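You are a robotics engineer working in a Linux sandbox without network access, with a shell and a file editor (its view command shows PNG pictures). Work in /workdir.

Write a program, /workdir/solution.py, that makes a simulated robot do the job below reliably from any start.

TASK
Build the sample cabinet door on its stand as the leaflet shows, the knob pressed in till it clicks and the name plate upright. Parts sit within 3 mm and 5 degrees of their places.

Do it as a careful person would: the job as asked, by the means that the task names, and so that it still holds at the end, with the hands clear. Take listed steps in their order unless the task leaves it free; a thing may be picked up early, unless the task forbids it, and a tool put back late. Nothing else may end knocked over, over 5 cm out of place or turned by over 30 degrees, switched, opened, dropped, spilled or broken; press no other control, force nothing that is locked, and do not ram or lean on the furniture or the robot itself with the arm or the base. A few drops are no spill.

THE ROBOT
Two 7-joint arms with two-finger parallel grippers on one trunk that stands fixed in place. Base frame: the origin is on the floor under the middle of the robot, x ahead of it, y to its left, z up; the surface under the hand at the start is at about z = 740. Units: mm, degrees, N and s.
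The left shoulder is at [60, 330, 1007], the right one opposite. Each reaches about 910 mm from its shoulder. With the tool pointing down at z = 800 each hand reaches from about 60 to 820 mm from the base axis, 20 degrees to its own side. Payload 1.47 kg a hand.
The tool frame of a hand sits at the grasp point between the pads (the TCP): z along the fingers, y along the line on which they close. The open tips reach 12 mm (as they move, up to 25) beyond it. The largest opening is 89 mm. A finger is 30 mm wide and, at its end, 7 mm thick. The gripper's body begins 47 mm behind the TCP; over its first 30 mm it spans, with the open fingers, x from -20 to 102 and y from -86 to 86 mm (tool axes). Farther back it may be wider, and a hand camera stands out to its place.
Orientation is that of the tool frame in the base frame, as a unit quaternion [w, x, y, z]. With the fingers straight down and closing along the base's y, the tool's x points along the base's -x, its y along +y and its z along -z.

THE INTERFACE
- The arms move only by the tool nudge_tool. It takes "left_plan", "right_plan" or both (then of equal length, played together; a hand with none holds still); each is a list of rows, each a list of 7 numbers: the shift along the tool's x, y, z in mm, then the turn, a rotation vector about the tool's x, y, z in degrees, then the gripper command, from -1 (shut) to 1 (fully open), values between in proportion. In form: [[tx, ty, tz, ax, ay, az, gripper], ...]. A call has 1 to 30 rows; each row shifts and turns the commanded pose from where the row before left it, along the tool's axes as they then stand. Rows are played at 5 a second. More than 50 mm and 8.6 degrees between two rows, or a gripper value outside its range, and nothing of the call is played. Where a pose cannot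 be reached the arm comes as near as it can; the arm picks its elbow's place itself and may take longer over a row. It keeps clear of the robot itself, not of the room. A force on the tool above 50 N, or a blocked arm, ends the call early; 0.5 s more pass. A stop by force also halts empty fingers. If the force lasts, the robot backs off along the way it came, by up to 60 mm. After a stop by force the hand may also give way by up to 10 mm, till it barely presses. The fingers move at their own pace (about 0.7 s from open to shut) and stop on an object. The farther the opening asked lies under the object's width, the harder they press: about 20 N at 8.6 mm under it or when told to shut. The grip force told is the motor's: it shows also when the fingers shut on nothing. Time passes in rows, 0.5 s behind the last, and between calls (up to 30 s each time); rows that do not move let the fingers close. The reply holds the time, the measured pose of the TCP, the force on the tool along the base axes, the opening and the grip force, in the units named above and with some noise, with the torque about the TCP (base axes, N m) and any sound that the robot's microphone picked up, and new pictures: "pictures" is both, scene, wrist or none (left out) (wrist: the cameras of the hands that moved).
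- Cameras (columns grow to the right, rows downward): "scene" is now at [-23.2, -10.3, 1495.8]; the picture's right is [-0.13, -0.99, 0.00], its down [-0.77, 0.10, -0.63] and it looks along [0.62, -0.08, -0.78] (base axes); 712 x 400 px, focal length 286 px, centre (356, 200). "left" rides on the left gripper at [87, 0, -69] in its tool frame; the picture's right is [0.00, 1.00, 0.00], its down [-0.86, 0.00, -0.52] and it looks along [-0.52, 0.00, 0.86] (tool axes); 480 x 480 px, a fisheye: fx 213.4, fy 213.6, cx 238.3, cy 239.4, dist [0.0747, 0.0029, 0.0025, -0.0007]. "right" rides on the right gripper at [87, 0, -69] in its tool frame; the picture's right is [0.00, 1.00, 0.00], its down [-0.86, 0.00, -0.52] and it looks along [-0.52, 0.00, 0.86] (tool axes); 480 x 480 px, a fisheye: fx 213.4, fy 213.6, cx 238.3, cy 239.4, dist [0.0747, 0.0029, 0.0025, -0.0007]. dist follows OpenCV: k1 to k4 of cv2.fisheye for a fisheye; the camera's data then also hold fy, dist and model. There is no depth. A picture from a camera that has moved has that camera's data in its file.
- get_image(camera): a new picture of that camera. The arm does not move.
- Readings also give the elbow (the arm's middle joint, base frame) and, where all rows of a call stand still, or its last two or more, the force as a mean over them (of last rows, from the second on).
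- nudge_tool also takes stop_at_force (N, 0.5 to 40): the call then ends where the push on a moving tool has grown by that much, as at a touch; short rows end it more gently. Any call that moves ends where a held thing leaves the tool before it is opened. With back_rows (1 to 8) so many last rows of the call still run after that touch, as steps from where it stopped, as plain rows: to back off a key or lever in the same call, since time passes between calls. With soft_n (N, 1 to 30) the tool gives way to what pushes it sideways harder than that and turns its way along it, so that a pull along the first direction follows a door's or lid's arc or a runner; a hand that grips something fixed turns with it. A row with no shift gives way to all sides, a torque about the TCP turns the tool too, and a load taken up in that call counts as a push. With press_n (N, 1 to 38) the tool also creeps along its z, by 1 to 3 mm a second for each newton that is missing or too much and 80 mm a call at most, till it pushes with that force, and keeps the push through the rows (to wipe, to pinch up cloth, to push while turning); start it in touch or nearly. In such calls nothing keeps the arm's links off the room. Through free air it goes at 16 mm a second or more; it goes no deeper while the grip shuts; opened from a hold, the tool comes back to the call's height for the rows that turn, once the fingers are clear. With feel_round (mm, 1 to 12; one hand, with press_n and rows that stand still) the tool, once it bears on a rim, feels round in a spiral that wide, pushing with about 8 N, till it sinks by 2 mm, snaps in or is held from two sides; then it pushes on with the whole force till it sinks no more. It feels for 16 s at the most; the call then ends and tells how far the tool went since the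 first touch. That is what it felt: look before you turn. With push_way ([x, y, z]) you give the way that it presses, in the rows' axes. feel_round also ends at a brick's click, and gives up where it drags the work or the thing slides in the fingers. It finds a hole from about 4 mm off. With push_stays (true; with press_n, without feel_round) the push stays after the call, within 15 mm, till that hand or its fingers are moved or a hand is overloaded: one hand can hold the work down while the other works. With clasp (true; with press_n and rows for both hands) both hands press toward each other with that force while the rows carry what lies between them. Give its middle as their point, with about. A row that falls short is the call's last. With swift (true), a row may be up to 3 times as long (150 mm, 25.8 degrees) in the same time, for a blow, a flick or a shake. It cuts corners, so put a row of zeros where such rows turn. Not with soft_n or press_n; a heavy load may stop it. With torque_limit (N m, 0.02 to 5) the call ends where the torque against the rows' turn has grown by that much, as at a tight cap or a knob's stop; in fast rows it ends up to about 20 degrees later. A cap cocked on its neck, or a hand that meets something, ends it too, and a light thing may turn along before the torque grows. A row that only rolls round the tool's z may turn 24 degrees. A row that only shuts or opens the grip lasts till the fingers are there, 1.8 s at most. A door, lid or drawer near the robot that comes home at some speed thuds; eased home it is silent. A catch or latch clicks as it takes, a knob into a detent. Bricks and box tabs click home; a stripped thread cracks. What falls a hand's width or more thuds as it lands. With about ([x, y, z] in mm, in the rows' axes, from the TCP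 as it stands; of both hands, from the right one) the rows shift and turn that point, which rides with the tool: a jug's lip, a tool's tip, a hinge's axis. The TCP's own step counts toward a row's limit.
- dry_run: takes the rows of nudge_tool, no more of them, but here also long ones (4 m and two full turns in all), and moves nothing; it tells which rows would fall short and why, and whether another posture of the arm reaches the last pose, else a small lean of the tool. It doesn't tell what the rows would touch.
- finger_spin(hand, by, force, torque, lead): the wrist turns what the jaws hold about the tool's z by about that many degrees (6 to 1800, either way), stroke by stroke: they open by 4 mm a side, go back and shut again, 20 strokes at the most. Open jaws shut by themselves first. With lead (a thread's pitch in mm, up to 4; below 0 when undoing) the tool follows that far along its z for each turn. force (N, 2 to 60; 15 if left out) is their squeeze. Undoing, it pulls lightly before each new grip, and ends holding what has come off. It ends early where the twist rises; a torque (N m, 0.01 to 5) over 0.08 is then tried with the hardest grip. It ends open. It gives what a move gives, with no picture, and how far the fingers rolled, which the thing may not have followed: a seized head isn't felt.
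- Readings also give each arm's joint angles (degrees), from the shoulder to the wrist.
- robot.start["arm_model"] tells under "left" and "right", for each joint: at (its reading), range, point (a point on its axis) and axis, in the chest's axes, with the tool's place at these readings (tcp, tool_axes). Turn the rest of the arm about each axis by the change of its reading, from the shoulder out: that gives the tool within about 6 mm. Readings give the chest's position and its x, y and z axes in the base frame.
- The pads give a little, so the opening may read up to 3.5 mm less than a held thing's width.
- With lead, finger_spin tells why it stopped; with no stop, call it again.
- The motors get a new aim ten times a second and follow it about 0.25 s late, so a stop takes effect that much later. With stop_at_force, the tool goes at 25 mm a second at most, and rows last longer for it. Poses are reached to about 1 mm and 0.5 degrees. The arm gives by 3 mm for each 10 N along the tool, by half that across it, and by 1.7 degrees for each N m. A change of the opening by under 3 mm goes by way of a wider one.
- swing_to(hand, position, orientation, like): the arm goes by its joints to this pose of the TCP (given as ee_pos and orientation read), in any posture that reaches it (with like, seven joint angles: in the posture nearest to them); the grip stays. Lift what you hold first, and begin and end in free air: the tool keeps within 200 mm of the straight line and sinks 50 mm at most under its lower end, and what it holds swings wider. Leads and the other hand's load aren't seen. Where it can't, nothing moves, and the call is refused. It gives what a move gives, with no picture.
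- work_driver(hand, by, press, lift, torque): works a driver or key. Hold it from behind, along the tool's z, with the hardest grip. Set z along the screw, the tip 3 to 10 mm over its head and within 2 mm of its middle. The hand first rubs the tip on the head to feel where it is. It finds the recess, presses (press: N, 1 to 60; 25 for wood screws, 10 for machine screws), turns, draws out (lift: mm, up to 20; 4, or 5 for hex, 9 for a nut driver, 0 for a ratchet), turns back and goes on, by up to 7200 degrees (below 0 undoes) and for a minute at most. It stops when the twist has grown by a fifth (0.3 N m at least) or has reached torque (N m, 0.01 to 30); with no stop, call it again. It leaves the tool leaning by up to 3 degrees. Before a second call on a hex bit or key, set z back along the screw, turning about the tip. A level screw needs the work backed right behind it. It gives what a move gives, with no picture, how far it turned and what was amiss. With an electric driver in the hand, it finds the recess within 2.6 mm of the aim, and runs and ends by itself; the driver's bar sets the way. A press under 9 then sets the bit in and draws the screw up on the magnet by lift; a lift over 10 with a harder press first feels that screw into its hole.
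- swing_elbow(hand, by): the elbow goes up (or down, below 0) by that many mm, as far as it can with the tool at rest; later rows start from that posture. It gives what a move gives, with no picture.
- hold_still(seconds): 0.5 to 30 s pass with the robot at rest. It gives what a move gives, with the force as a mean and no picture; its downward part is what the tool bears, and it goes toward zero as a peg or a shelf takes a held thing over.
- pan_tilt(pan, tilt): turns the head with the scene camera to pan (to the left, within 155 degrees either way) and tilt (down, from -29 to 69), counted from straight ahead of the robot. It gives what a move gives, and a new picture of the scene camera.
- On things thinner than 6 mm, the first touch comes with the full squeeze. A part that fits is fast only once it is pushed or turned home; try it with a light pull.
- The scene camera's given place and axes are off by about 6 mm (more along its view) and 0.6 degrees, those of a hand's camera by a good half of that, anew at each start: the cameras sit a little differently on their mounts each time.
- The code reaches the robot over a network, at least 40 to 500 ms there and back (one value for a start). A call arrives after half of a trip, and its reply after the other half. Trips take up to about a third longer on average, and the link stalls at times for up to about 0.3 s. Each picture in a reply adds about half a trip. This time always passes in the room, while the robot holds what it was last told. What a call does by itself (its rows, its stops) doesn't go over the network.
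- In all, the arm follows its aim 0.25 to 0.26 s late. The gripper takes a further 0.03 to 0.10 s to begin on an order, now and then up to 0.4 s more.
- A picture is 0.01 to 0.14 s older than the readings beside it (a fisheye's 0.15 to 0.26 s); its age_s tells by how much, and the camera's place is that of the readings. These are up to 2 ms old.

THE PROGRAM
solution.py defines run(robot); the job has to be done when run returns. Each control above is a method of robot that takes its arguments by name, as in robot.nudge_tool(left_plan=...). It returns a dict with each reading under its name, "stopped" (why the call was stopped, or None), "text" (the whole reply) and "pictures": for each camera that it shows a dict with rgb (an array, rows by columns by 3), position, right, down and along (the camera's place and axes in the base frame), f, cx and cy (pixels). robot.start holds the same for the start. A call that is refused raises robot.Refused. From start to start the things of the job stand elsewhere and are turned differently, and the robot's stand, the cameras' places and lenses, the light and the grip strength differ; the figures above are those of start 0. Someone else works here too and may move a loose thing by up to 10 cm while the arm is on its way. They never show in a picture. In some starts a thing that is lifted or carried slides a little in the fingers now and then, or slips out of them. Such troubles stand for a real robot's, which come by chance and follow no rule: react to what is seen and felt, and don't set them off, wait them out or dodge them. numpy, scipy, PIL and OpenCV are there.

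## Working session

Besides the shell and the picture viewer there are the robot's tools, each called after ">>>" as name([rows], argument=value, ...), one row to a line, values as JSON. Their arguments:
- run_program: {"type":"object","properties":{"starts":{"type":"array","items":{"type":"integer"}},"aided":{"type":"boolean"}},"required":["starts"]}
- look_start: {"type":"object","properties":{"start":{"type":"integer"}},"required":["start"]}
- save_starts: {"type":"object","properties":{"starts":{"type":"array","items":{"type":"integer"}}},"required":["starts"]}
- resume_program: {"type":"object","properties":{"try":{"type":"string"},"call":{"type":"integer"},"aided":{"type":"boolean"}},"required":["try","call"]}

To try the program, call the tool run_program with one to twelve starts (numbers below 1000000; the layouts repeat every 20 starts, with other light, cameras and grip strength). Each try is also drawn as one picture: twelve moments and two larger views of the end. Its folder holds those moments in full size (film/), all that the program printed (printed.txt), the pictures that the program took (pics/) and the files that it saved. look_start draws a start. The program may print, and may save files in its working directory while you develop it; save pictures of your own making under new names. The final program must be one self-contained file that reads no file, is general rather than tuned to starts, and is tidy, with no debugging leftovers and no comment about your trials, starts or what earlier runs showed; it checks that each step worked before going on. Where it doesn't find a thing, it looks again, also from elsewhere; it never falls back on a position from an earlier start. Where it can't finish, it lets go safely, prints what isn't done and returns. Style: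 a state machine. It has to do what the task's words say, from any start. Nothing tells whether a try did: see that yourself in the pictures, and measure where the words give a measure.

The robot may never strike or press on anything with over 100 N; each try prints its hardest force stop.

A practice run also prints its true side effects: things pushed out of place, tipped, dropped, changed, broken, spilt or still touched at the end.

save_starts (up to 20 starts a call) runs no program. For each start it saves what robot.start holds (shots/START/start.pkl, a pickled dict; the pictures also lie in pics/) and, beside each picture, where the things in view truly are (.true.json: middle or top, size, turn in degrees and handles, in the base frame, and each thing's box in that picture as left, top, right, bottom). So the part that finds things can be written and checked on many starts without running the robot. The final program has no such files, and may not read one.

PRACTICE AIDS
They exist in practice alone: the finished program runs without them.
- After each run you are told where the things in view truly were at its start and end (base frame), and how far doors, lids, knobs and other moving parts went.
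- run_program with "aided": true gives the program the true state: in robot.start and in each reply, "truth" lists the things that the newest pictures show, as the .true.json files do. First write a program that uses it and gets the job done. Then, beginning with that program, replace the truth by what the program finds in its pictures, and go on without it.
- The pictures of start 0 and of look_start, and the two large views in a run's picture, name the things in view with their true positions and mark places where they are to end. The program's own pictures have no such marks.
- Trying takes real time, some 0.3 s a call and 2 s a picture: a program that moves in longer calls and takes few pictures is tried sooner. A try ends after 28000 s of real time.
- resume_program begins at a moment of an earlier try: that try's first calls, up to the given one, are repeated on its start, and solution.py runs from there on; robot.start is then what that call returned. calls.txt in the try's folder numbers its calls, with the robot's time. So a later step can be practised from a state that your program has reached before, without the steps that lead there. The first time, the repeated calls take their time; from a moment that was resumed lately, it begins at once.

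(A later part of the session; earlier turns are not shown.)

View /workdir/v.png

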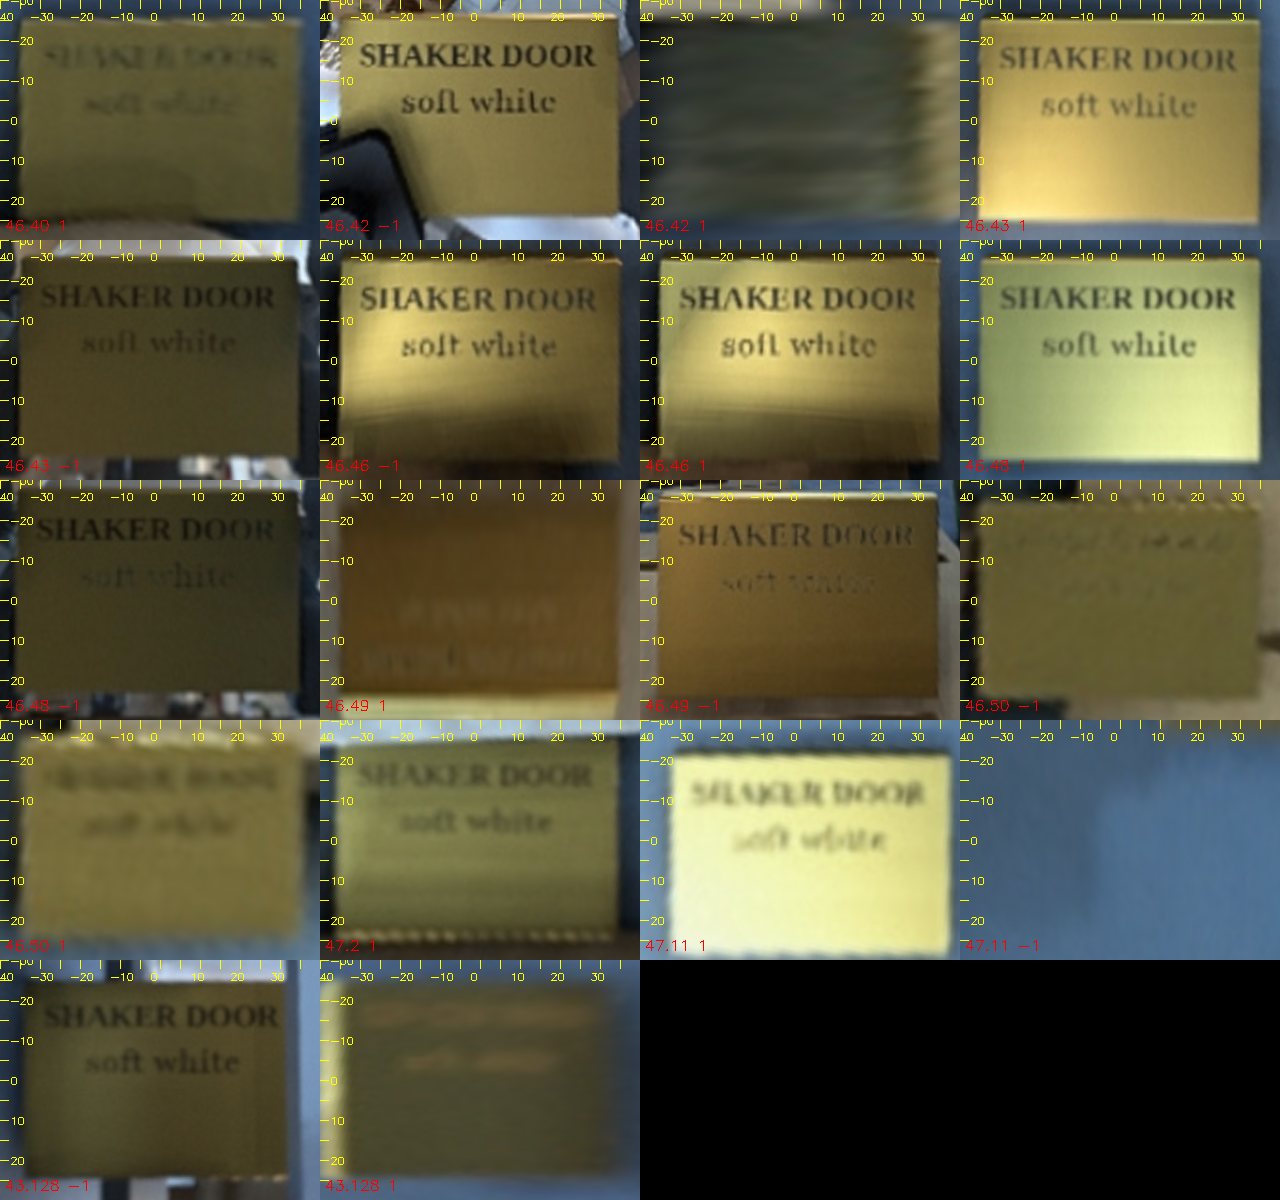

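```bash
cd /workdir/dev; ls; wc -l head.py geo.py shapes.py kin.py plan.py vision.py find.py rig.py job.py aid.py; cat mk.sh; cat e15.py x6.py
```

```text
a.txt
aid.py
b.txt
base.py
cmp.py
dv.py
e1.py
e10.py
e11.py
e12.py
e13.py
e14.py
e15.py
e16.py
e2.py
e3.py
e4.py
e5.py
e6.py
e7.py
e8.py
e9.py
ed.py
find.py
geo.py
head.py
job.py
kin.py
kv.py
kw.py
kz.py
lay.py
lc.sh
lf.sh
lg.sh
mk.sh
old
plan.py
rig.py
rig0.py
sh.py
shapes.py
slip.py
st.sh
t1.py
t10.py
t11.py
t12.py
t13.py
t14.py
t15.py
t16.py
t17.py
t18.py
t19.py
t2.py
t20.py
t21.py
t22.py
t23.py
t24.py
t25.py
t26.py
t27.py
t28.py
t29.py
t3.py
t30.py
t31.py
t32.py
t33.py
t34.py
t35.py
t36.py
t37.py
t38.py
t39.py
t4.py
t40.py
t41.py
t42.py
t43.py
t44.py
t45.py
t46.py
t47.py
t48.py
t5.py
t6.py
t7.py
t8.py
t9.py
truth.py
view.py
vision.py
x1.py
x2.py
x3.py
x4.py
x4b.py
x5.py
x6.py
    16 head.py
   156 geo.py
   186 shapes.py
   114 kin.py
   338 plan.py
   166 vision.py
   397 find.py
   125 rig.py
   590 job.py
    43 aid.py
  2131 total
cd /workdir/dev; cat head.py geo.py shapes.py kin.py plan.py vision.py find.py rig.py job.py > ../solution.py
if [ "$1" = final ]; then sed -i -E '/^ *(log|rel)\(/d; /#dev$/d' ../solution.py; else cat aid.py $@ >> ../solution.py; fi
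python3 -m py_compile ../solution.py

def experiment(b):
    """practice only: lets each listed part fall once, in its lift or early on its carry"""
    rig = b.rig; swing, lift = rig.swing, b.lift
    seed = int(abs(rig.now['right_ee_pos'][0] * 10 + rig.now['pictures']['scene']['rgb'].sum())); rnd = np.random.default_rng(seed + SEED)
    drop = {name: rnd.uniform(LOW, 200) for name, p in DROP.items() if rnd.random() < p}
    if ONLY: b.todo = [s for s in STEPS if s.part in ONLY]; b.early = [s for s in b.early if s.part in ONLY]
    def fall(hand):
        log('DROP', b.step.part, rig.tool(hand)[:3, 3], drop.pop(b.step.part))
        for g in (min(1, 2 * (rig.opening(hand) + 12) / WIDEST - 1), -1.0): rig.robot.nudge_tool(**{hand + '_plan': [[0, 0, 0, 0, 0, 0, g]] * 2})
        rig.call('hold_still', seconds=1)
    def lifted():
        if drop.get(b.step.part, 1) < 0:
            b.retreat = shifted(rig.aims[b.hand], LIFT * Z); rig.shift(b.hand, rnd.uniform(15, 45) * Z, 5); fall(b.hand)
        return lift()
    def swung(hand, T, q, *more):
        if more: return swing(hand, T, q, *more)
        name = b.todo and b.step.part
        if hand in rig.loads and name in drop:
            d = gap(T, rig.tool(hand))[0]
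            if d > drop[name] or gap(T, b.delivery.stretch.T)[0] < 1:
                q = rig.joints(hand) + min(0.8, drop[name] / d) * (q - rig.joints(hand)); swing(hand, rig.chains[hand].forward(q)[0][0], q); fall(hand)
            if name in drop: drop[name] -= d
        swing(hand, T, q)
    rig.swing, b.lift = swung, lifted
    b.run()
DROP = {'plain stile': .12, 'drilled stile': .15, 'lower rail': .3, 'panel': .12, 'upper rail': .5, 'crown': .4, 'knob': .4, 'name plate': .7}; ONLY = (); SEED = 0; LOW = -20
```

```bash
cd /workdir/dev; cat head.py shapes.py
```

```text
"""Builds the sample cabinet door on its stand.

The program keeps a model of the bench made of boxes. It finds the things in pictures,
plans every grasp and arm motion against that model, looks again before each grasp and
each joint, and makes the joints by touch.
"""
from collections import namedtuple
from itertools import product

import cv2
import numpy as np
from scipy import ndimage
from scipy.sparse.csgraph import dijkstra
from scipy.spatial.transform import Rotation


# ---------------------------------------------------------------- the kit

TABLE = 740.0

# Colours as logarithms against the table's: brightness, red over blue, green over both. Middles, then spreads.
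BROWN, WOOD, PAINT, BLACK, BRASS, BARE = range(6)
TONES = np.array([[(-0.25, 0.62, -0.035), (0.35, 0.14, 0.025)], [(0.05, 0.73, 0.04), (0.35, 0.12, 0.02)],
                  [(0.65, 0.36, 0.0), (0.4, 0.11, 0.025)], [(-1.8, 0.15, 0.0), (0.8, 0.4, 0.1)],
                  [(0.0, 1.5, 0.2), (0.8, 0.55, 0.15)], [(-0.1, 0.03, 0.0), (0.4, 0.12, 0.03)]], np.float32)

# Where a thing may be gripped: the point between the pads, the axis they close on, the
# width there, how far the tips go past that point, and how unwelcome that grip is.
Handle = namedtuple('Handle', 'point axis width beyond cost')


def outline(b, z):
    """The four edges of a box at height z."""
    c = [(b[0, 0], b[0, 1], z), (b[1, 0], b[0, 1], z), (b[1, 0], b[1, 1], z), (b[0, 0], b[1, 1], z)]
    return [(c[i], c[(i + 1) % 4]) for i in range(4)]


def rim(sx, sy, z, x=0.0, y=0.0):
    return outline(centred(sx, sy, z, z, x, y), z)


def posts(b):
    """The four upright edges of a box."""
    return [(a, (a[0], a[1], b[1, 2])) for a, _ in outline(b, b[0, 2])]


def wire(b):
    return outline(b, b[0, 2]) + outline(b, b[1, 2]) + posts(b)


def ring(radius, z, sides=12):
    c = [(radius * np.cos(a), radius * np.sin(a), z) for a in np.arange(sides + 1) * 2 * np.pi / sides]
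    return list(zip(c, c[1:]))


def dents(points, aside):
    """Places that show darker than the surface on both sides of them."""
    return [[vec(*p), p - aside, p + aside] for p in points]


def tilts(axis, *angles):
    return [rot(axis, a) for a in angles]


class Shape:
    """A thing in its own frame.

    tones, boxes: what it is made of. lines: the edges that show. turns: the motions that leave it
    the same. rests: the ways it can lie on the table, of which the first `usual` are the likely ones.
    lays: the ways to set it down, where they are not the rests. marks: its grooves, holes or lettering, as dents.
    """

    def __init__(self, tones, boxes, lines, handles=(), turns=(), rests=(np.eye(3),), usual=1, lays=None, marks=()):
        self.tones, self.boxes, self.lines = tones, np.array(boxes), np.array(lines, float)
        self.handles, self.turns, self.rests, self.usual = handles, [np.eye(4), *turns], rests, usual
        self.lays, self.marks, samples = lays or rests, np.array(marks), []
        for a, b in self.lines:
            length = norm(b - a)
            n, inset = int(np.sqrt(length) * 3), min(0.3, 1.2 / length)
            points = a + np.linspace(inset, 1 - inset, n)[:, None] * (b - a)
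            samples.append(np.column_stack([points, np.tile(np.r_[unit(b - a), length / n], (n, 1))]))
        samples = np.vstack(samples)
        self.points, self.ways, self.spacing = samples[:, :3], samples[:, 3:6], samples[:, 6]
        self.corners = np.vstack([corners(b) for b in self.boxes])
        self.middle = (self.corners.min(0) + self.corners.max(0)) / 2
        self.radius = norm(self.corners - self.middle).max()

    def resting(self, R):
        """The pose, turned by R, in which the shape rests on the table with its middle over the origin."""
        x, y, _ = R @ self.middle
        return pose((-x, -y, TABLE - (self.corners @ R[2]).min()), R)

    def joined(self, other, seat):
        """This shape with another one set squarely into it."""
        boxes = [*self.boxes, *np.sort(apply(seat, other.boxes), axis=1)]
        return Shape(self.tones + other.tones, boxes, [*self.lines, *apply(seat, other.lines)])


def stile_shape(side, holes, turns):
    """A stile with its groove on this side along x."""
    b = centred(38, 19, 0, 212)
    lines = wire(b) + [((19 * side, y, 0), (19 * side, y, 212)) for y in (-3.2, 3.2)]
    marks = dents([(19 * side, 0, z) for z in range(16, 200, 36)], 6.3 * Y)
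    for hole in holes:
        lines += list(apply(hole, np.array(rim(7.5, 7.5, 0))))
        marks += 3 * dents(apply(hole, np.array([0 * Z, -19 * Z])), 8 * Z)
    handles = [Handle(vec(0, 0, z), axis, width, beyond, cost + extra)
               for z, cost in ((187, 0), (150, 1), (106, 1), (25, 3))
               for axis, width, beyond, extra in ((Y, 19, 12, 0), (X, 38, 5, 1.5), (Y, 19, -1, 4))]
    lying = tilts(X, 90, 270) + tilts(Y, 90, 270)
    return Shape([PAINT], [b], lines, handles, turns, tilts(X, 0, 180) + lying, lays=lying, marks=marks)


HALF_TURN = pose(R=rot(Z, 180))
MORTISE, SLOT, HOLE = 76.0, -42.0, pose((4.5, -9.5, 167.5), rot(X, 90))
STAND = Shape([BROWN], [centred(240, 130, 0, 32)],
              rim(240, 130, 32) + rim(240, 130, 0.2) + rim(70.4, 4.4, 32, 0, SLOT)
              + rim(38, 19, 32, -MORTISE, 10) + rim(38, 19, 32, MORTISE, 10))
PLAIN = stile_shape(1, [], [pivot(106 * Z, X, 180)])
DRILLED = stile_shape(-1, [HOLE], [])
RAIL = Shape([PAINT, WOOD], [centred(114, 19, 0, 38), centred(130, 6, 0, 29)],
             wire(centred(114, 19, 0, 38)) + [((-57, y, 38), (57, y, 38)) for y in (-3.2, 3.2)],
             [Handle(vec(x, 0, z), Y, 19, 3, abs(x) / 15 + 4 * (z != 19))
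              for x in (0, -20, 20, -38, 38) for z in (19, 7, 31)]
             + [Handle(vec(x, 0, 19), Z, 38, 4, 3) for x in (0, -42, 42)],
             [HALF_TURN], tilts(X, 0, 180, 90), usual=2, marks=dents([(x, 0, 38) for x in range(-45, 46, 18)], 6.3 * Y))
PANEL = Shape([PAINT], [centred(130, 6, 0, 132)], wire(centred(130, 6, 0, 132)),
              [Handle(vec(x, 0, z), Y, 6, 13, abs(x) / 20) for x in (0, -25, 25, -55, 55) for z in (117, 15)],
              [pivot(66 * Z, axis, 180) for axis in (Z, X, Y)], tilts(X, 90))
CROWN = Shape([PAINT] * 2, [centred(217, 45, 16, 23), centred(200, 28, 0, 16)], rim(217, 45, 23),
              [Handle(vec(x, 0, 18), Y, 45, beyond, abs(x) / 20 + cost)
               for x in (0, -35, 35) for beyond, cost in ((11, 0), (3, 3))]
              + [Handle(vec(x, 0, 11.5), Z, 23, 0, 5) for x in (-60, 60)], [HALF_TURN])
PLATE = Shape([BRASS], [centred(70, 4, 0, 50)], wire(centred(70, 4, 0, 50)),
              [Handle(41 * Z, X, 70, 10, 0), Handle(8 * Z, X, 70, 0.3, 3)]
              + [Handle(vec(x, 0, 8), Y, 4, 6, 6) for x in (-24, 24)], rests=tilts(X, 90),
              marks=dents([(x, y, 40.5) for x in range(-27, 28, 3) for y in (-2, 2)], 6 * Z))
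KNOB = Shape([BLACK] * 3, [centred(25, 25, 28.3, 36.7), centred(11, 11, 10, 11.6), centred(6.4, 6.4, 0.5, 28)],
             wire(centred(24.8, 24.8, 28.4, 36.6)) + rim(6.4, 6.4, 0.6) + posts(centred(6.4, 6.4, 0.6, 10))
             + ring(7.4, 10.8) + [(a, (a[0], a[1], 28)) for a, _ in ring(4.5, 12, 4)],
             [Handle(z * Z, axis, 26, beyond, cost)
              for axis in (X, Y) for z, beyond, cost in ((34, 8, 0), (31, 2.5, 2))]
             + [Handle(33 * Z + out * np.cross(axis, Z), axis, 26, 3, abs(out) / 3)
                for axis in (X, Y) for out in (-9, -5, 5, 9)],
             [pose(R=R) for R in tilts(Z, 90, 180, 270)], tilts(X, 0, 180, 73, 90), usual=4, lays=tilts(X, 73, 112, 0))
STILE_HOLDER = Shape([WOOD], [centred(130, 170, 0, 30)], rim(130, 170, 30))
PANEL_HOLDER = Shape([WOOD], [centred(148, 130, 0, 28)], rim(148, 130, 28))
LEAFLET = Shape([PAINT], [box(-212, 212, 0, 12, 0, 300)],
                [e for e in wire(box(-210, 210, 0, 0, 0, 297)) if e[0] != e[1]], rests=tilts(X, -27))

# The things by name, and for those that come in a holder, that holder and their places in it.
KIT = {'stand': STAND, 'stile holder': STILE_HOLDER, 'panel holder': PANEL_HOLDER, 'leaflet': LEAFLET,
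       'crown': CROWN, 'lower rail': RAIL, 'upper rail': RAIL, 'knob': KNOB,
       'plain stile': PLAIN, 'drilled stile': DRILLED, 'panel': PANEL, 'name plate': PLATE}
PACKED = {'plain stile': ('stile holder', (33, 58, 8)), 'drilled stile': ('stile holder', (-33, 5, 8)),
          'panel': ('panel holder', (0, 35, 8)), 'name plate': ('panel holder', (0, -40, 8))}

# One joint: the part, its seat in the stand's frame (x to the viewer's right, y to the back), the way
# it goes in, how far it goes from first contact, and how much of that it may slide by itself.
Step = namedtuple('Step', 'part seat way travel slide')

STEPS = [Step('plain stile', pose((-MORTISE, 10, 10)), -Z, 22, 0),
         Step('drilled stile', pose((MORTISE, 10, 10)), -Z, 22, 0),
         Step('lower rail', pose((0, 10, 32)), -Z, 190, 130),
         Step('panel', pose((0, 10, 61)), -Z, 161, 0),
         Step('upper rail', pose((0, 10, 222), rot(X, 180)), -Z, 38, 0),
         Step('crown', pose((0, 10, 214)), -Z, 8, 0),
         Step('knob', pose((MORTISE, 10, 10)) @ HOLE @ pose(-10 * Z), Y, 10, 0),
         Step('name plate', pose((0, SLOT, 10)), -Z, 22, 0)]


class Body:
    """A shape at a pose: in the base frame, or in the frame of the hand that holds it; None while unknown.

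    It may sit in another body, its base. Each fit to pictures sets how much of its
    edges was in sight (seen) and how much of that was found there (found).
    """

    def __init__(self, shape, T=None, hand=None):
        self.shape, self.T, self.hand = shape, T, hand
        self.base, self.seat = None, None
        self.seen, self.found = 0.0, 0.0

    @property
    def support(self):
        return self.found / (self.seen + 2)

    @property
    def evidence(self):
        return self.found - 0.4 * self.seen

    @property
    def middle(self):
        return apply(self.T, self.shape.middle)

    def placed(self, tools):
        return tools[self.hand] @ self.T if self.hand else self.T

    def solids(self, tools):
        return solids(self.placed(tools), self.shape.boxes)[0]
```

```bash
cd /workdir/dev; cat job.py | sed -n 1,300p
```

```text
# ---------------------------------------------------------------- the job

SIDE = {'left': 1, 'right': -1}
OTHER = {'left': 'right', 'right': 'left'}
TRIES = 9  # troubles with one part before the job is given up
AWKWARD = 16.0  # the cost of a plan above which it is worth laying the part down another way


class Builder:
    """The state machine. Each state is a method that returns the next state."""

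    def __init__(self, robot):
        self.rig, self.bench = Rig(robot), Bench()
        self.planner = Planner(self.rig.chains, self.bench)
        self.stand, self.todo = self.bench['stand'], list(STEPS)
        self.early = [step for step in STEPS if step.part not in PACKED]  # loose parts that may need moving first
        self.spots = []  # free places on the table
        self.doubts = {'knob'}  # parts that need a close look
        self.lost = None  # a body that is no longer where the bench has it
        self.barred = []  # grasps that have failed
        self.hand, self.grasp, self.pick, self.delivery = HANDS[0], None, None, None
        self.seat = None  # where the held part is going, in the stand's frame
        self.anchor = None  # how it was last known to lie in the hand
        self.parted = None  # where it left the hand or was last seen
        self.retreat = None  # the tool's way out of what it is in
        self.relay = None  # the plan of the hand that is to take the part over
        self.giver = None  # the grasp of the hand that is holding the part out
        self.troubles, self.surveys, self.surveyed = 0, 0, False

    def run(self):
        state = self.survey
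        while state:
            try:
                state = state()
            except Trouble as trouble:
                print(f'{self.step.part if self.todo else "end"}: {trouble}')
                self.troubles += 1
                state = self.recover if self.troubles < 2 * TRIES else None
        print('Not done: ' + ', '.join(step.part for step in self.todo) if self.todo else 'The door is built.')

    @property
    def step(self):
        return (self.early or self.todo)[0]

    @property
    def part(self):
        return self.bench[self.step.part]

    @property
    def way(self):
        return self.stand.T[:3, :3] @ self.step.way

    def goals(self):
        """The poses in which the part sits in its joint."""
        step, seat = self.step, self.stand.T @ self.step.seat
        return [Goal(seat @ turn, self.way, step.travel, step.slide, 0) for turn in self.part.shape.turns]

    def home(self, short=0.0):
        """The tool's pose when the part is so far short of its seat."""
        return shifted(self.stand.T @ self.seat @ inv(self.part.T), -short * self.way)

    def short(self):
        """How far the part is short of its seat."""
        return (self.home()[:3, 3] - self.rig.tool(self.hand)[:3, 3]) @ self.way

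    # ---- moving and looking

    def around(self, hand):
        """All that a hand has to keep clear of: the bench, the other arm and its load."""
        other = OTHER[hand]
        loads = [b.solids({other: self.rig.tool(other)}) for b in self.bench.values() if b.hand == other]
        return np.vstack([self.planner.obstacles(), grown(self.rig.arm(other), 10), *loads])

    def travel(self, hand, stretch):
        """Takes a hand along a free route to the start of a stretch. False if there is none."""
        rig, chain = self.rig, self.rig.chains[hand]
        load = next((b for b in self.bench.values() if b.hand == hand), None)
        boxes = hand_boxes(rig.opening(hand))
        path = self.planner.route(hand, rig.joints(hand), stretch.q, boxes, load, self.around(hand))
        if path is None:
            return False
        if hand == self.hand:
            self.retreat = None
        stops = [q for a, b in zip(path, path[1:])
                 for q in np.linspace(a, b, int((np.abs(a - b) / STRIDE).max()) + 2)[1:]]
        for q, T in zip(stops, [*chain.forward(stops)[0][:-1], stretch.T]):
            rig.swing(hand, T, q)
        return True

    def go(self, hand, T):
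        """Takes a hand to T if that is free and in reach."""
        obstacles = self.around(hand)
        free = clearance(solids(T, hand_boxes(self.rig.opening(hand))), obstacles)[0] > 25
        stretch = free and self.planner.stretch(hand, [T], obstacles, self.rig.joints(hand))
        return bool(stretch) and self.travel(hand, stretch)

    def park(self, hand):
        T = downward((230, 430 * SIDE[hand], 1100), 60 * SIDE[hand])
        if gap(self.rig.tool(hand), T)[0] > 20 and not self.go(hand, T):
            raise Trouble(f'the {hand} hand finds no way to its rest')

    def overview(self):
        """Pictures of the whole bench from the head and from above; each time from other places."""
        rig, shift = self.rig, ((0, 0), (40, -130), (40, 130))[self.surveys % 3]
        rig.call('pan_tilt', pan=shift[1] / 10 - 6, tilt=54)
        views = [rig.view('scene', rig.now['pictures']['scene'])]
        for hand in (h for h in HANDS if h not in rig.loads):
            rig.grip(hand, WIDEST)
            for x, y, yaw, lean in ((400, 220, 0, 0), (500, 20, 90, -10), (480, 200, 190, -10)):
                place = (x + shift[0], SIDE[hand] * y + shift[1] - 70, 1050)
                if self.go(hand, downward(place, SIDE[hand] * yaw, lean)):
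                    views.append(rig.look(hand))
            self.park(hand)
        return views

    def close_ups(self, point, count, hands=None, aside=-30):
        """Pictures of a point from the nearer hand, turned differently for each and as near as there is room."""
        views = []
        for hand in hands or sorted(HANDS, key=lambda h: -SIDE[h] * point[1]):
            if not views:
                self.park(OTHER[hand])
                self.rig.grip(hand, WIDEST)
            for yaw in () if views else (10, 100, 190, 280):
                for height in (110, 150, 200, 280):
                    T = downward(point + height * Z, SIDE[hand] * yaw)
                    if len(views) < count and self.go(hand, shifted(T, aside * T[:3, 0])):
                        views.append(self.rig.look(hand))
                        break
        return views

    def fence(self):
        """Keeps the hands off whatever may stand to the left and right of the kit."""
        kit = [b for b in self.bench.known(self.bench['leaflet']) if not b.hand]
        ys = np.concatenate([apply(b.T, b.shape.corners)[:, 1] for b in kit])
        spans = (ys.max() + 60, 1200), (-1200, ys.min() - 60)
        self.planner.unknown = [box(200, 1100, *span, TABLE, TABLE + 105) for span in spans]

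    def sight(self):
        """Looks how the part lies in the hand, from that hand and from the head. Returns the hand's picture."""
        view = self.rig.look(self.hand)
        if self.part.shape is KNOB:
            if self.bench.in_fingers(self.part, self.anchor, view):
                self.anchor = self.part.T
            return view
        views = [view, self.rig.look('scene')]
        for _ in range(3):
            if not self.bench.in_hand(self.part, self.anchor, views, self.grasp.width):
                break
            slide = self.part.T @ inv(self.anchor)  # only a turn in the plane of the pads can be real
            self.anchor = pose(slide[:3, 3], rot(rotvec(slide[:3, :3]) * Y)) @ self.anchor
        return view

    # ---- states: finding

    def survey(self):
        """Looks over the bench for all that is not known."""
        bench, mounts, first = self.bench, list(self.rig.mounts.values()), not self.spots
        for hand in HANDS:
            self.park(hand)
        if self.lost:
            self.parted = self.lost.middle if self.lost is self.part else self.parted
            bench.put(self.lost, None)
        self.lost, self.surveyed, self.planner.unknown = None, False, [UNSEEN]
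        views = self.overview()
        self.surveys += 1
        for name in ('stand', 'stile holder', 'panel holder', 'leaflet'):
            if bench[name].T is None and bench.find(bench[name], views, mounts=mounts if first else ()) and first:
                bench.calibrate(views, mounts)
        if any(bench[name].T is None for name in ('stand', 'stile holder', 'panel holder')):
            raise Trouble('the stand or a holder is not to be seen')
        self.fence()
        if first:
            for hand in HANDS:
                views += self.close_ups((self.stand.middle + vec(300, -70, 800)) / 2, 3, [hand])
            bench.calibrate(views, mounts)
            self.spots = bare_spots(views)
        for name, body in bench.items():
            fell = self.parted if body is self.part and self.troubles % 3 else None
            if body.T is None and name != 'leaflet' and bench.find(body, views, self.surveys > 1, fell=fell):
                self.spots += [body.middle[:2]] if first else []
                self.doubts |= set() if first else {name}
        if first:
            bench.calibrate(views, mounts)
        self.fence()
        self.surveyed = True
        log('survey', *[k for k, b in bench.items() if b.T is None], *mounts)
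        return self.choose

    def choose(self):
        """Turns to the next part; of the two rails it takes the one that lies the right way up."""
        if self.todo and self.part.base is self.stand:
            self.todo.pop(0)
            self.troubles, self.barred, self.planner.unreached = 0, [], []
        if not self.todo or self.troubles >= TRIES:
            return self.give_up
        bench, (lower, upper) = self.bench, (self.bench['lower rail'], self.bench['upper rail'])
        loose = all(b.T is not None and not b.base and not b.hand for b in (lower, upper))
        if loose and lower.T[2, 2] < upper.T[2, 2] - 0.5:
            bench['lower rail'], bench['upper rail'] = upper, lower
        if self.part.T is None:
            raise Trouble('the part is not to be seen')
        if self.part.hand:
            return self.reroute
        if self.step.part in self.doubts and not self.part.base:
            return self.examine
        return self.foresee if self.early else self.prepare

    def examine(self):
        """Looks closely how a loose part lies."""
        bench, part, marked = self.bench, self.part, len(self.part.shape.marks)
        views = self.close_ups(part.middle, 4, aside=20) if marked else self.close_ups(part.middle, 2)
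        self.doubts.discard(self.step.part)
        if views and not (bench.find(part, views, True) if part.shape is KNOB else bench.follow(part, views)):
            self.lost = part
            raise Trouble('the part is not where it seemed to be')
        if marked:
            part.T = rightly_turned(part, views, bench.known(part))
        return self.choose

    def trace(self):
        """Looks for a part that a hand has failed to take. It may have been moved, or have fallen over."""
        part = self.part
        if part.shape is KNOB:
            return self.examine
        views = self.close_ups(part.middle, 2) if part.base or self.troubles % 4 else []
        if views and self.bench.follow(part, views):
            return self.choose
        self.lost = part
        return self.survey

    def seek(self):
        """Looks for a part that has left the hand: in the seat or holder below that place, else all over the bench."""
        bench, step = self.bench, self.step
        seats = [(self.stand, step.seat)] if step.part != 'knob' or self.rig.clicked() else []
        if step.part in PACKED:
            seats.append((bench[PACKED[step.part][0]], pose(PACKED[step.part][1])))
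        for base, seat in seats if self.parted is not None else ():
            point = apply(base.T @ seat, self.part.shape.middle)
            if norm((point - self.parted)[:2]) < 40 and bench.sits(self.part, base, seat, self.close_ups(point, 2)):
                return self.choose
        return self.survey

    # ---- states: fetching

    def foresee(self):
        """Tries a loose part's step on the model. If the door would be in the way by then, the part is moved now."""
        done = [(self.bench[step.part], self.bench[step.part].T, step.seat) for step in STEPS[:STEPS.index(self.step)]]
        for body, _, seat in done:
            body.T = self.stand.T @ seat
        plan = self.planner.direct(self.part, self.goals(), patience=20)
        for body, T, _ in done:
            body.T = T
        log('foresee', self.step.part, plan and plan.cost)
        return self.go_on if plan and plan.cost < AWKWARD else self.prepare

    def go_on(self):
        """Leaves the loose part where it is till its turn comes."""
        self.early.pop(0)
        self.troubles, self.barred = 0, []
        return self.choose

    def prepare(self):
        """Plans the grasp; if no one grasp serves well, the part is first laid down another way or handed over."""
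        planner, part, fences = self.planner, self.part, self.planner.unknown
        for planner.unknown in (fences, []):
            plans = [] if self.early else [planner.direct(part, self.goals(), self.barred)]
            if not any(plan and plan.cost < AWKWARD for plan in plans):
                plans.append(planner.by_table(part, self.goals(), self.spots, self.barred))
                if not self.early and part.shape is not KNOB:
                    plans.append(planner.by_hand(part, self.goals(), self.barred))
            plan = min(filter(None, plans), key=lambda plan: plan.cost, default=None)
            plan = plan or planner.by_pinch(part, self.spots, self.barred)
            if plan:
                _, self.grasp, self.pick, self.delivery, self.relay = plan
                self.hand = self.grasp.hand
                log('==', self.step.part, self.hand, self.grasp.width, plan.cost, 'lean', np.degrees(np.arccos(-0.99999 * vec((part.T @ self.grasp.G)[2, 2], (self.delivery.goal.T @ self.grasp.G)[2, 2]))), self.delivery.short, self.delivery.goal.travel, 'fence', len(planner.unknown), 't', self.rig.now['time'])
                return self.reach
            if self.early:
                return self.go_on
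        self.fence()
        self.doubts.add(self.step.part)
        return self.drag_out

    def drag_out(self):
        """Drags a loose part that no hand can get round to a place with more room."""
        rig, part = self.rig, self.part
        drag = self.troubles and not part.base and self.planner.by_drag(part)
        if not drag:
            raise Trouble('no grasp serves')
        log('== drag', self.step.part, drag.hand, drag.shift, drag.cost, part.middle, part.T[2, :3], drag.T[2, 2])
        hand = self.hand = drag.hand
        self.park(OTHER[hand])
        rig.grip(hand, 0)
        if not self.travel(hand, drag.stretch):
            raise Trouble('no free route to the part')
        rig.line(hand, drag.T, 2, stop_at_force=2)
        rig.press(hand, -Z, 3)
        log('  on it', (rig.tool(hand) - drag.T)[:3, 3], rig.now[hand + '_contact_force'])
        rig.press(hand, -Z, 3, rows=30, across=drag.shift)
        log('  dragged', (rig.tool(hand) - drag.T)[:3, 3], rig.now[hand + '_contact_force'])
```

```bash
cd /workdir/dev; cat job.py | sed -n 300,600p
```

```text
        log('  dragged', (rig.tool(hand) - drag.T)[:3, 3], rig.now[hand + '_contact_force'])
        rig.shift(hand, -BACK_OFF * drag.T[:3, 2], 10)
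        part.T = shifted(part.T, drag.shift)
        self.troubles += 1
        return self.choose

    def check_part(self, within):
        """Looks at the part, which has to be within so many mm and degrees of where it was."""
        part, before = self.part, self.part.T
        view = self.rig.look(self.hand)
        if self.giver:
            fit([(part, [view], moves(part.T, (1, 1, 1), (0.7, 0.7, 0.7), part.middle))], self.bench.known(), (5, 3, 2))
        elif not self.bench.follow(part, [view]):
            log('  unseen', self.bench.last.support, self.bench.last.seen)
            raise Trouble('the part is not where it was')
        if part.base:
            fit([(part, [view], moves(part.T, (1, 1, 0), (0.5, 0.5, 1)))], self.bench.known(), (4, 2))
        log('  seen', *gap(before @ self.grasp.G, part.T @ self.grasp.G), self.bench.last.support, self.bench.last.seen)
        if max(gap(before @ self.grasp.G, part.T @ self.grasp.G)) > within:
            raise Trouble('the part has been moved')

    def reach(self):
        """Brings the open hand before the part."""
        if not self.giver:
            self.park(OTHER[self.hand])
        self.rig.grip(self.hand, self.pick.opening)
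        if not self.travel(self.hand, self.pick.stretch):
            self.barred.append(self.grasp)
            raise Trouble('no free route to the part')
        self.retreat = self.rig.aims[self.hand]
        self.check_part(6)
        return self.take

    def take(self):
        """Goes round the part with the fingers, and shuts them once it is seen between them."""
        rig, hand, part, grasp = self.rig, self.hand, self.part, self.grasp
        T = part.T @ grasp.G
        self.retreat = shifted(T, -BACK_OFF * T[:3, 2])
        rig.line(hand, self.retreat)
        free = rig.line(hand, T, 5, stop_at_force=5) and not rig.touching(hand)
        if free:
            self.check_part(4)
            rig.settle(hand, part.T @ grasp.G, 0.9)
        if not free or rig.touching(hand):
            log('  touch', rig.now[hand + '_contact_force'], rig.tool(hand)[:3, 3] - T[:3, 3])
            self.barred.append(grasp)
            self.planner.wary = True
            raise Trouble('the fingers met something')
        log('  free', rig.now[hand + '_mean force'])
        offset = (inv(rig.tool(hand)) @ part.T - inv(grasp.G))[:3, 3]
        for opening in (grasp.width - 12, 0):  # fingers that shut on nothing grow longer and could meet the table
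            rig.grip(hand, opening)
            log('  grip', rig.opening(hand), rig.now[hand + '_gripper_force'])
            if abs(rig.opening(hand) - grasp.width + 1) > grasp.play:
                self.barred.append(grasp)
                self.lost = None if part.base or self.giver else part
                raise Trouble('the fingers did not shut on the part')
        part.T, part.hand, part.base = shifted(inv(grasp.G), offset * (1, 0, 1)), hand, None
        rig.loads[hand], rig.sounds, self.anchor = max(1.5, grasp.width - grasp.play - 3), '', part.T
        self.doubts.discard(self.step.part)
        self.planner.wary, self.parted = False, None
        return self.take_over if self.giver else self.lift

    def lift(self):
        """Draws the part up, clear of its holder and its neighbours."""
        rig, hand = self.rig, self.hand
        self.retreat = shifted(rig.aims[hand], LIFT * Z)
        if not rig.line(hand, self.retreat, 5, stop_at_force=15):
            raise Trouble('the part does not come up')
        self.sight()
        return self.carry

    def reroute(self):
        """Plans anew for the part as it is held: to its seat, or else down onto the table."""
        part, near = self.part, self.rig.joints(self.hand)
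        self.grasp = self.grasp._replace(G=inv(part.T))
        unfit = self.early or self.troubles >= TRIES or self.stand.T is None or self.step.part in self.doubts
        seats = [] if unfit else self.goals()
        for goals in (seats, sum(self.planner.lay_goals(part, self.spots), [])):
            found = [d for d in (self.planner.place(part, self.grasp, near, goal) for goal in goals) if d]
            if found:
                self.delivery = min(found, key=lambda d: d.cost)
                return self.carry
        raise Trouble('no place in reach for the part')

    def carry(self):
        """Takes the part to its joint, or to its place on the table."""
        self.park(OTHER[self.hand])
        if not self.travel(self.hand, self.delivery.stretch):
            raise Trouble('no free route with the part')
        self.retreat = self.rig.aims[self.hand]
        return self.hold_out if self.relay else self.align if self.delivery.goal.travel else self.lay

    def hold_out(self):
        """Holds the part where the other hand is to take it; to that hand it is like a part at rest."""
        self.sight()
        self.rig.settle(self.hand, self.delivery.goal.T @ inv(self.part.T))
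        self.giver = self.grasp._replace(G=inv(self.part.T))
        self.part.T, self.part.hand = self.delivery.goal.T, None
        _, self.grasp, self.pick, self.delivery, self.relay = self.relay
        self.hand, self.retreat = self.grasp.hand, None
        return self.reach

    def take_over(self):
        """Takes the first hand off the part."""
        rig, giver = self.rig, self.giver
        self.giver, self.retreat = None, None
        rig.grip(giver.hand, slack(giver.width))
        rig.shift(giver.hand, -APART * rig.aims[giver.hand][:3, 2], 10)
        self.sight()
        return self.carry

    def lay(self):
        """Lowers the part onto the table and lets go."""
        rig, hand, part, goal = self.rig, self.hand, self.part, self.delivery.goal
        self.sight()
        rig.line(hand, shifted(goal.T @ inv(part.T), HOVER * Z))
        rig.shift(hand, (self.delivery.short - HOVER - 1) * Z, 1.5, stop_at_force=3)
        self.let_go(goal.T, BACK_OFF)
        self.doubts.add(self.step.part)
        self.troubles, self.barred = self.troubles + 1, []
        return self.go_on if self.early else self.choose

    def let_go(self, T, distance):
        """Opens the hand on the part, which stays at T, and draws back."""
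        rig, hand = self.rig, self.hand
        self.part.T, self.part.hand = T, None
        self.retreat = shifted(rig.aims[hand], -distance * rig.aims[hand][:3, 2])
        rig.grip(hand, slack(self.grasp.width))
        rig.line(hand, self.retreat, 10)

    # ---- states: joining

    def check_door(self, views):
        """Brings the stand's place up to date; it has to be about where it was."""
        before = self.stand.T
        if not self.bench.follow(self.stand, views) and not self.bench.follow(self.stand, [self.rig.look('scene')]):
            log('  door unseen', self.bench.last.support, self.bench.last.seen)
            self.lost = self.stand
            raise Trouble('the stand is not where it was')
        log('  door', (inv(before) @ self.stand.T)[:2, 3], yaw_of(inv(before) @ self.stand.T), self.bench.last.support, self.bench.last.seen)
        if max(gap(before, self.stand.T)) > 6:
            raise Trouble('the stand has been moved')

    def align(self):
        """Looks at the part and its joint; a wide part that hides the joint is first held aside."""
        rig, hand = self.rig, self.hand
        self.seat = inv(self.stand.T) @ self.delivery.goal.T
        views = [self.sight()]
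        if self.part.shape is CROWN:
            across = self.stand.T[:3, 1]
            rig.shift(hand, -100 * across * np.sign(across @ self.stand.middle))
            views.append(rig.look(hand))
            rig.line(hand, self.retreat)
        self.check_door(views)
        self.retreat = self.home(self.step.travel + HOVER)
        rig.line(hand, self.retreat)
        if not rig.line(hand, self.home(self.step.travel + 6), 5, stop_at_force=4):
            raise Trouble('the part met something before its joint')
        self.check_door([self.sight()] + views[1:])
        return self.click if self.part.shape is KNOB else self.enter

    def probes(self, spread=1.0, sag=0.0):
        """Sets the part just before its joint, again and again, with a new look now and then.

        The places lie on a spiral; in every third round, on the line along which the part can swivel in the fingers.
        For a part that tends to sag they lie that much higher, and rise further as the search goes on.
        """
        rig, hand, step = self.rig, self.hand, self.step
        pitch, joint = (0.55, 0.8, 0.45, 1.1)[self.troubles % 4], (self.stand.T @ self.seat)[:3, 3]
        for k in range(20):
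            if k:
                rig.shift(hand, -self.way * (step.travel + 3 - self.short()))
            if k % 6 == 2:
                self.sight()
            out = np.sqrt(max(0, k - 1))
            aside = self.stand.T[:3, :3] @ (rot(step.way, 137.5 * k + 50 * self.troubles) @ X * spread * pitch * out)
            if self.troubles % 3 == 2:
                aside = unit(np.cross(self.way, rig.aims[hand][:3, 1])) * 0.6 * k * (-1) ** k
            twist = pivot(joint, self.way, 0.15 * out * np.sin(1.7 * k))
            rig.settle(hand, shifted(twist @ self.home(step.travel + 3), aside + sag * (1 + k / 6) * Z))
            rel(self, 'aligned')
            yield
        raise Trouble('the part does not go in')

    def enter(self):
        """Feels for the joint with light touches; the plate, held stiffly, can also be slid round on its rim."""
        rig, hand, travel = self.rig, self.hand, self.step.travel
        entered = travel - min(5, travel / 2)
        for _ in self.probes():
            rig.shift(hand, self.way * (3 + min(10, travel)), 1.5, stop_at_force=3)
            rel(self, 'entered')
            if self.short() >= entered and self.part.shape is PLATE:
                rig.press(hand, self.way, 8, feel_round=2.5)
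                rel(self, 'felt')
            if self.short() < entered:
                return self.insert

    def insert(self):
        """Slides the part down its joint and presses it home."""
        rig, hand, end = self.rig, self.hand, self.delivery.short
        while self.short() > end + 1:
            before = self.short()
            rig.shift(hand, self.way * min(80, before - end), 4, stop_at_force=6)
            rel(self, 'on')
            if self.short() > before - 2:
                break
        if not end:
            rig.press(hand, self.way, 12)
            rel(self, 'pressed')
            rig.shift(hand, -3.5 * self.way)
        if self.short() > self.step.slide + 3:
            self.sight()
            if self.short() > self.step.slide + 4:
                raise Trouble('the part sticks in its joint')
        return self.release

    def click(self):
        """Pushes the knob in till it is heard to click, and eases the door back. Failing that, it is gripped afresh."""
        rig, hand = self.rig, self.hand
        self.doubts.add(self.step.part)
        for _ in self.probes((0.7, 1, 1.8), sag=0.5):
            for force, short in ((3, np.inf), (5, 2.5), (7, 0)):
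                rig.shift(hand, self.way * (self.short() + 11), 0.8, stop_at_force=force)
                rig.call('hold_still', seconds=0.5)
                rel(self, 'pushed')
                if rig.clicked():
                    rig.shift(hand, self.way * self.short(), 2)
                    return self.release
                if self.short() > short:
                    break

    def release(self):
        """Lets go of the part in its joint."""
        depth = self.step.travel - self.delivery.short
        self.let_go(self.stand.T @ self.seat, BACK_OFF + max(0, depth - 60))
        return self.verify

    def verify(self):
        """Looks whether the part sits where it should."""
        part = self.part
        if not self.bench.sits(part, self.stand, self.seat, [self.rig.look(self.hand)]):
            self.parted, part.T = part.middle, None
            raise Trouble('the part is not seen in its seat')
        return self.choose

    # ---- states: trouble and the end

    def recover(self):
        """Takes the hand out of whatever it is in, and goes on from what is known. An empty hand opens first."""
        rig, hand = self.rig, self.hand
        if self.todo and self.part.hand and hand not in rig.loads:
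            self.parted = apply(rig.tool(hand), self.part.middle)
            self.part.hand, self.part.T = None, None
        if self.pick and hand not in rig.loads:
            rig.grip(hand, self.pick.opening)
        if self.retreat is not None:
            rig.line(hand, self.retreat, 5, stop_at_force=20)
            self.retreat = None
        giver, self.giver, self.relay = self.giver, None, None
        if giver:
            self.hand = self.part.hand = giver.hand
            self.grasp, self.anchor, self.part.T = giver, inv(giver.G), inv(giver.G)
            return self.recover
        if not self.todo or self.troubles >= TRIES:
            return self.give_up
        if self.lost or not self.surveyed:
            return self.survey
        if self.part.T is None:
            return self.seek
        return self.choose if self.part.hand else self.trace

    def give_up(self):
        """Puts down what a hand still holds, and takes both hands out of the way."""
        if self.todo and self.part.hand:
            return self.reroute if self.troubles < TRIES + 4 else self.set_down
        if self.early and self.surveyed:
            return self.go_on
        for hand in HANDS:
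            self.park(hand)

    def set_down(self):
        """Lowers a part that cannot be carried anywhere till it rests on something, and lets go."""
        rig, hand = self.rig, self.hand
        rig.shift(hand, (TABLE - rig.tool(hand)[2, 3]) * Z, 4, stop_at_force=3)
        self.let_go(rig.tool(hand) @ self.part.T, BACK_OFF)
        return self.give_up


def run(robot):
    Builder(robot).run()
```

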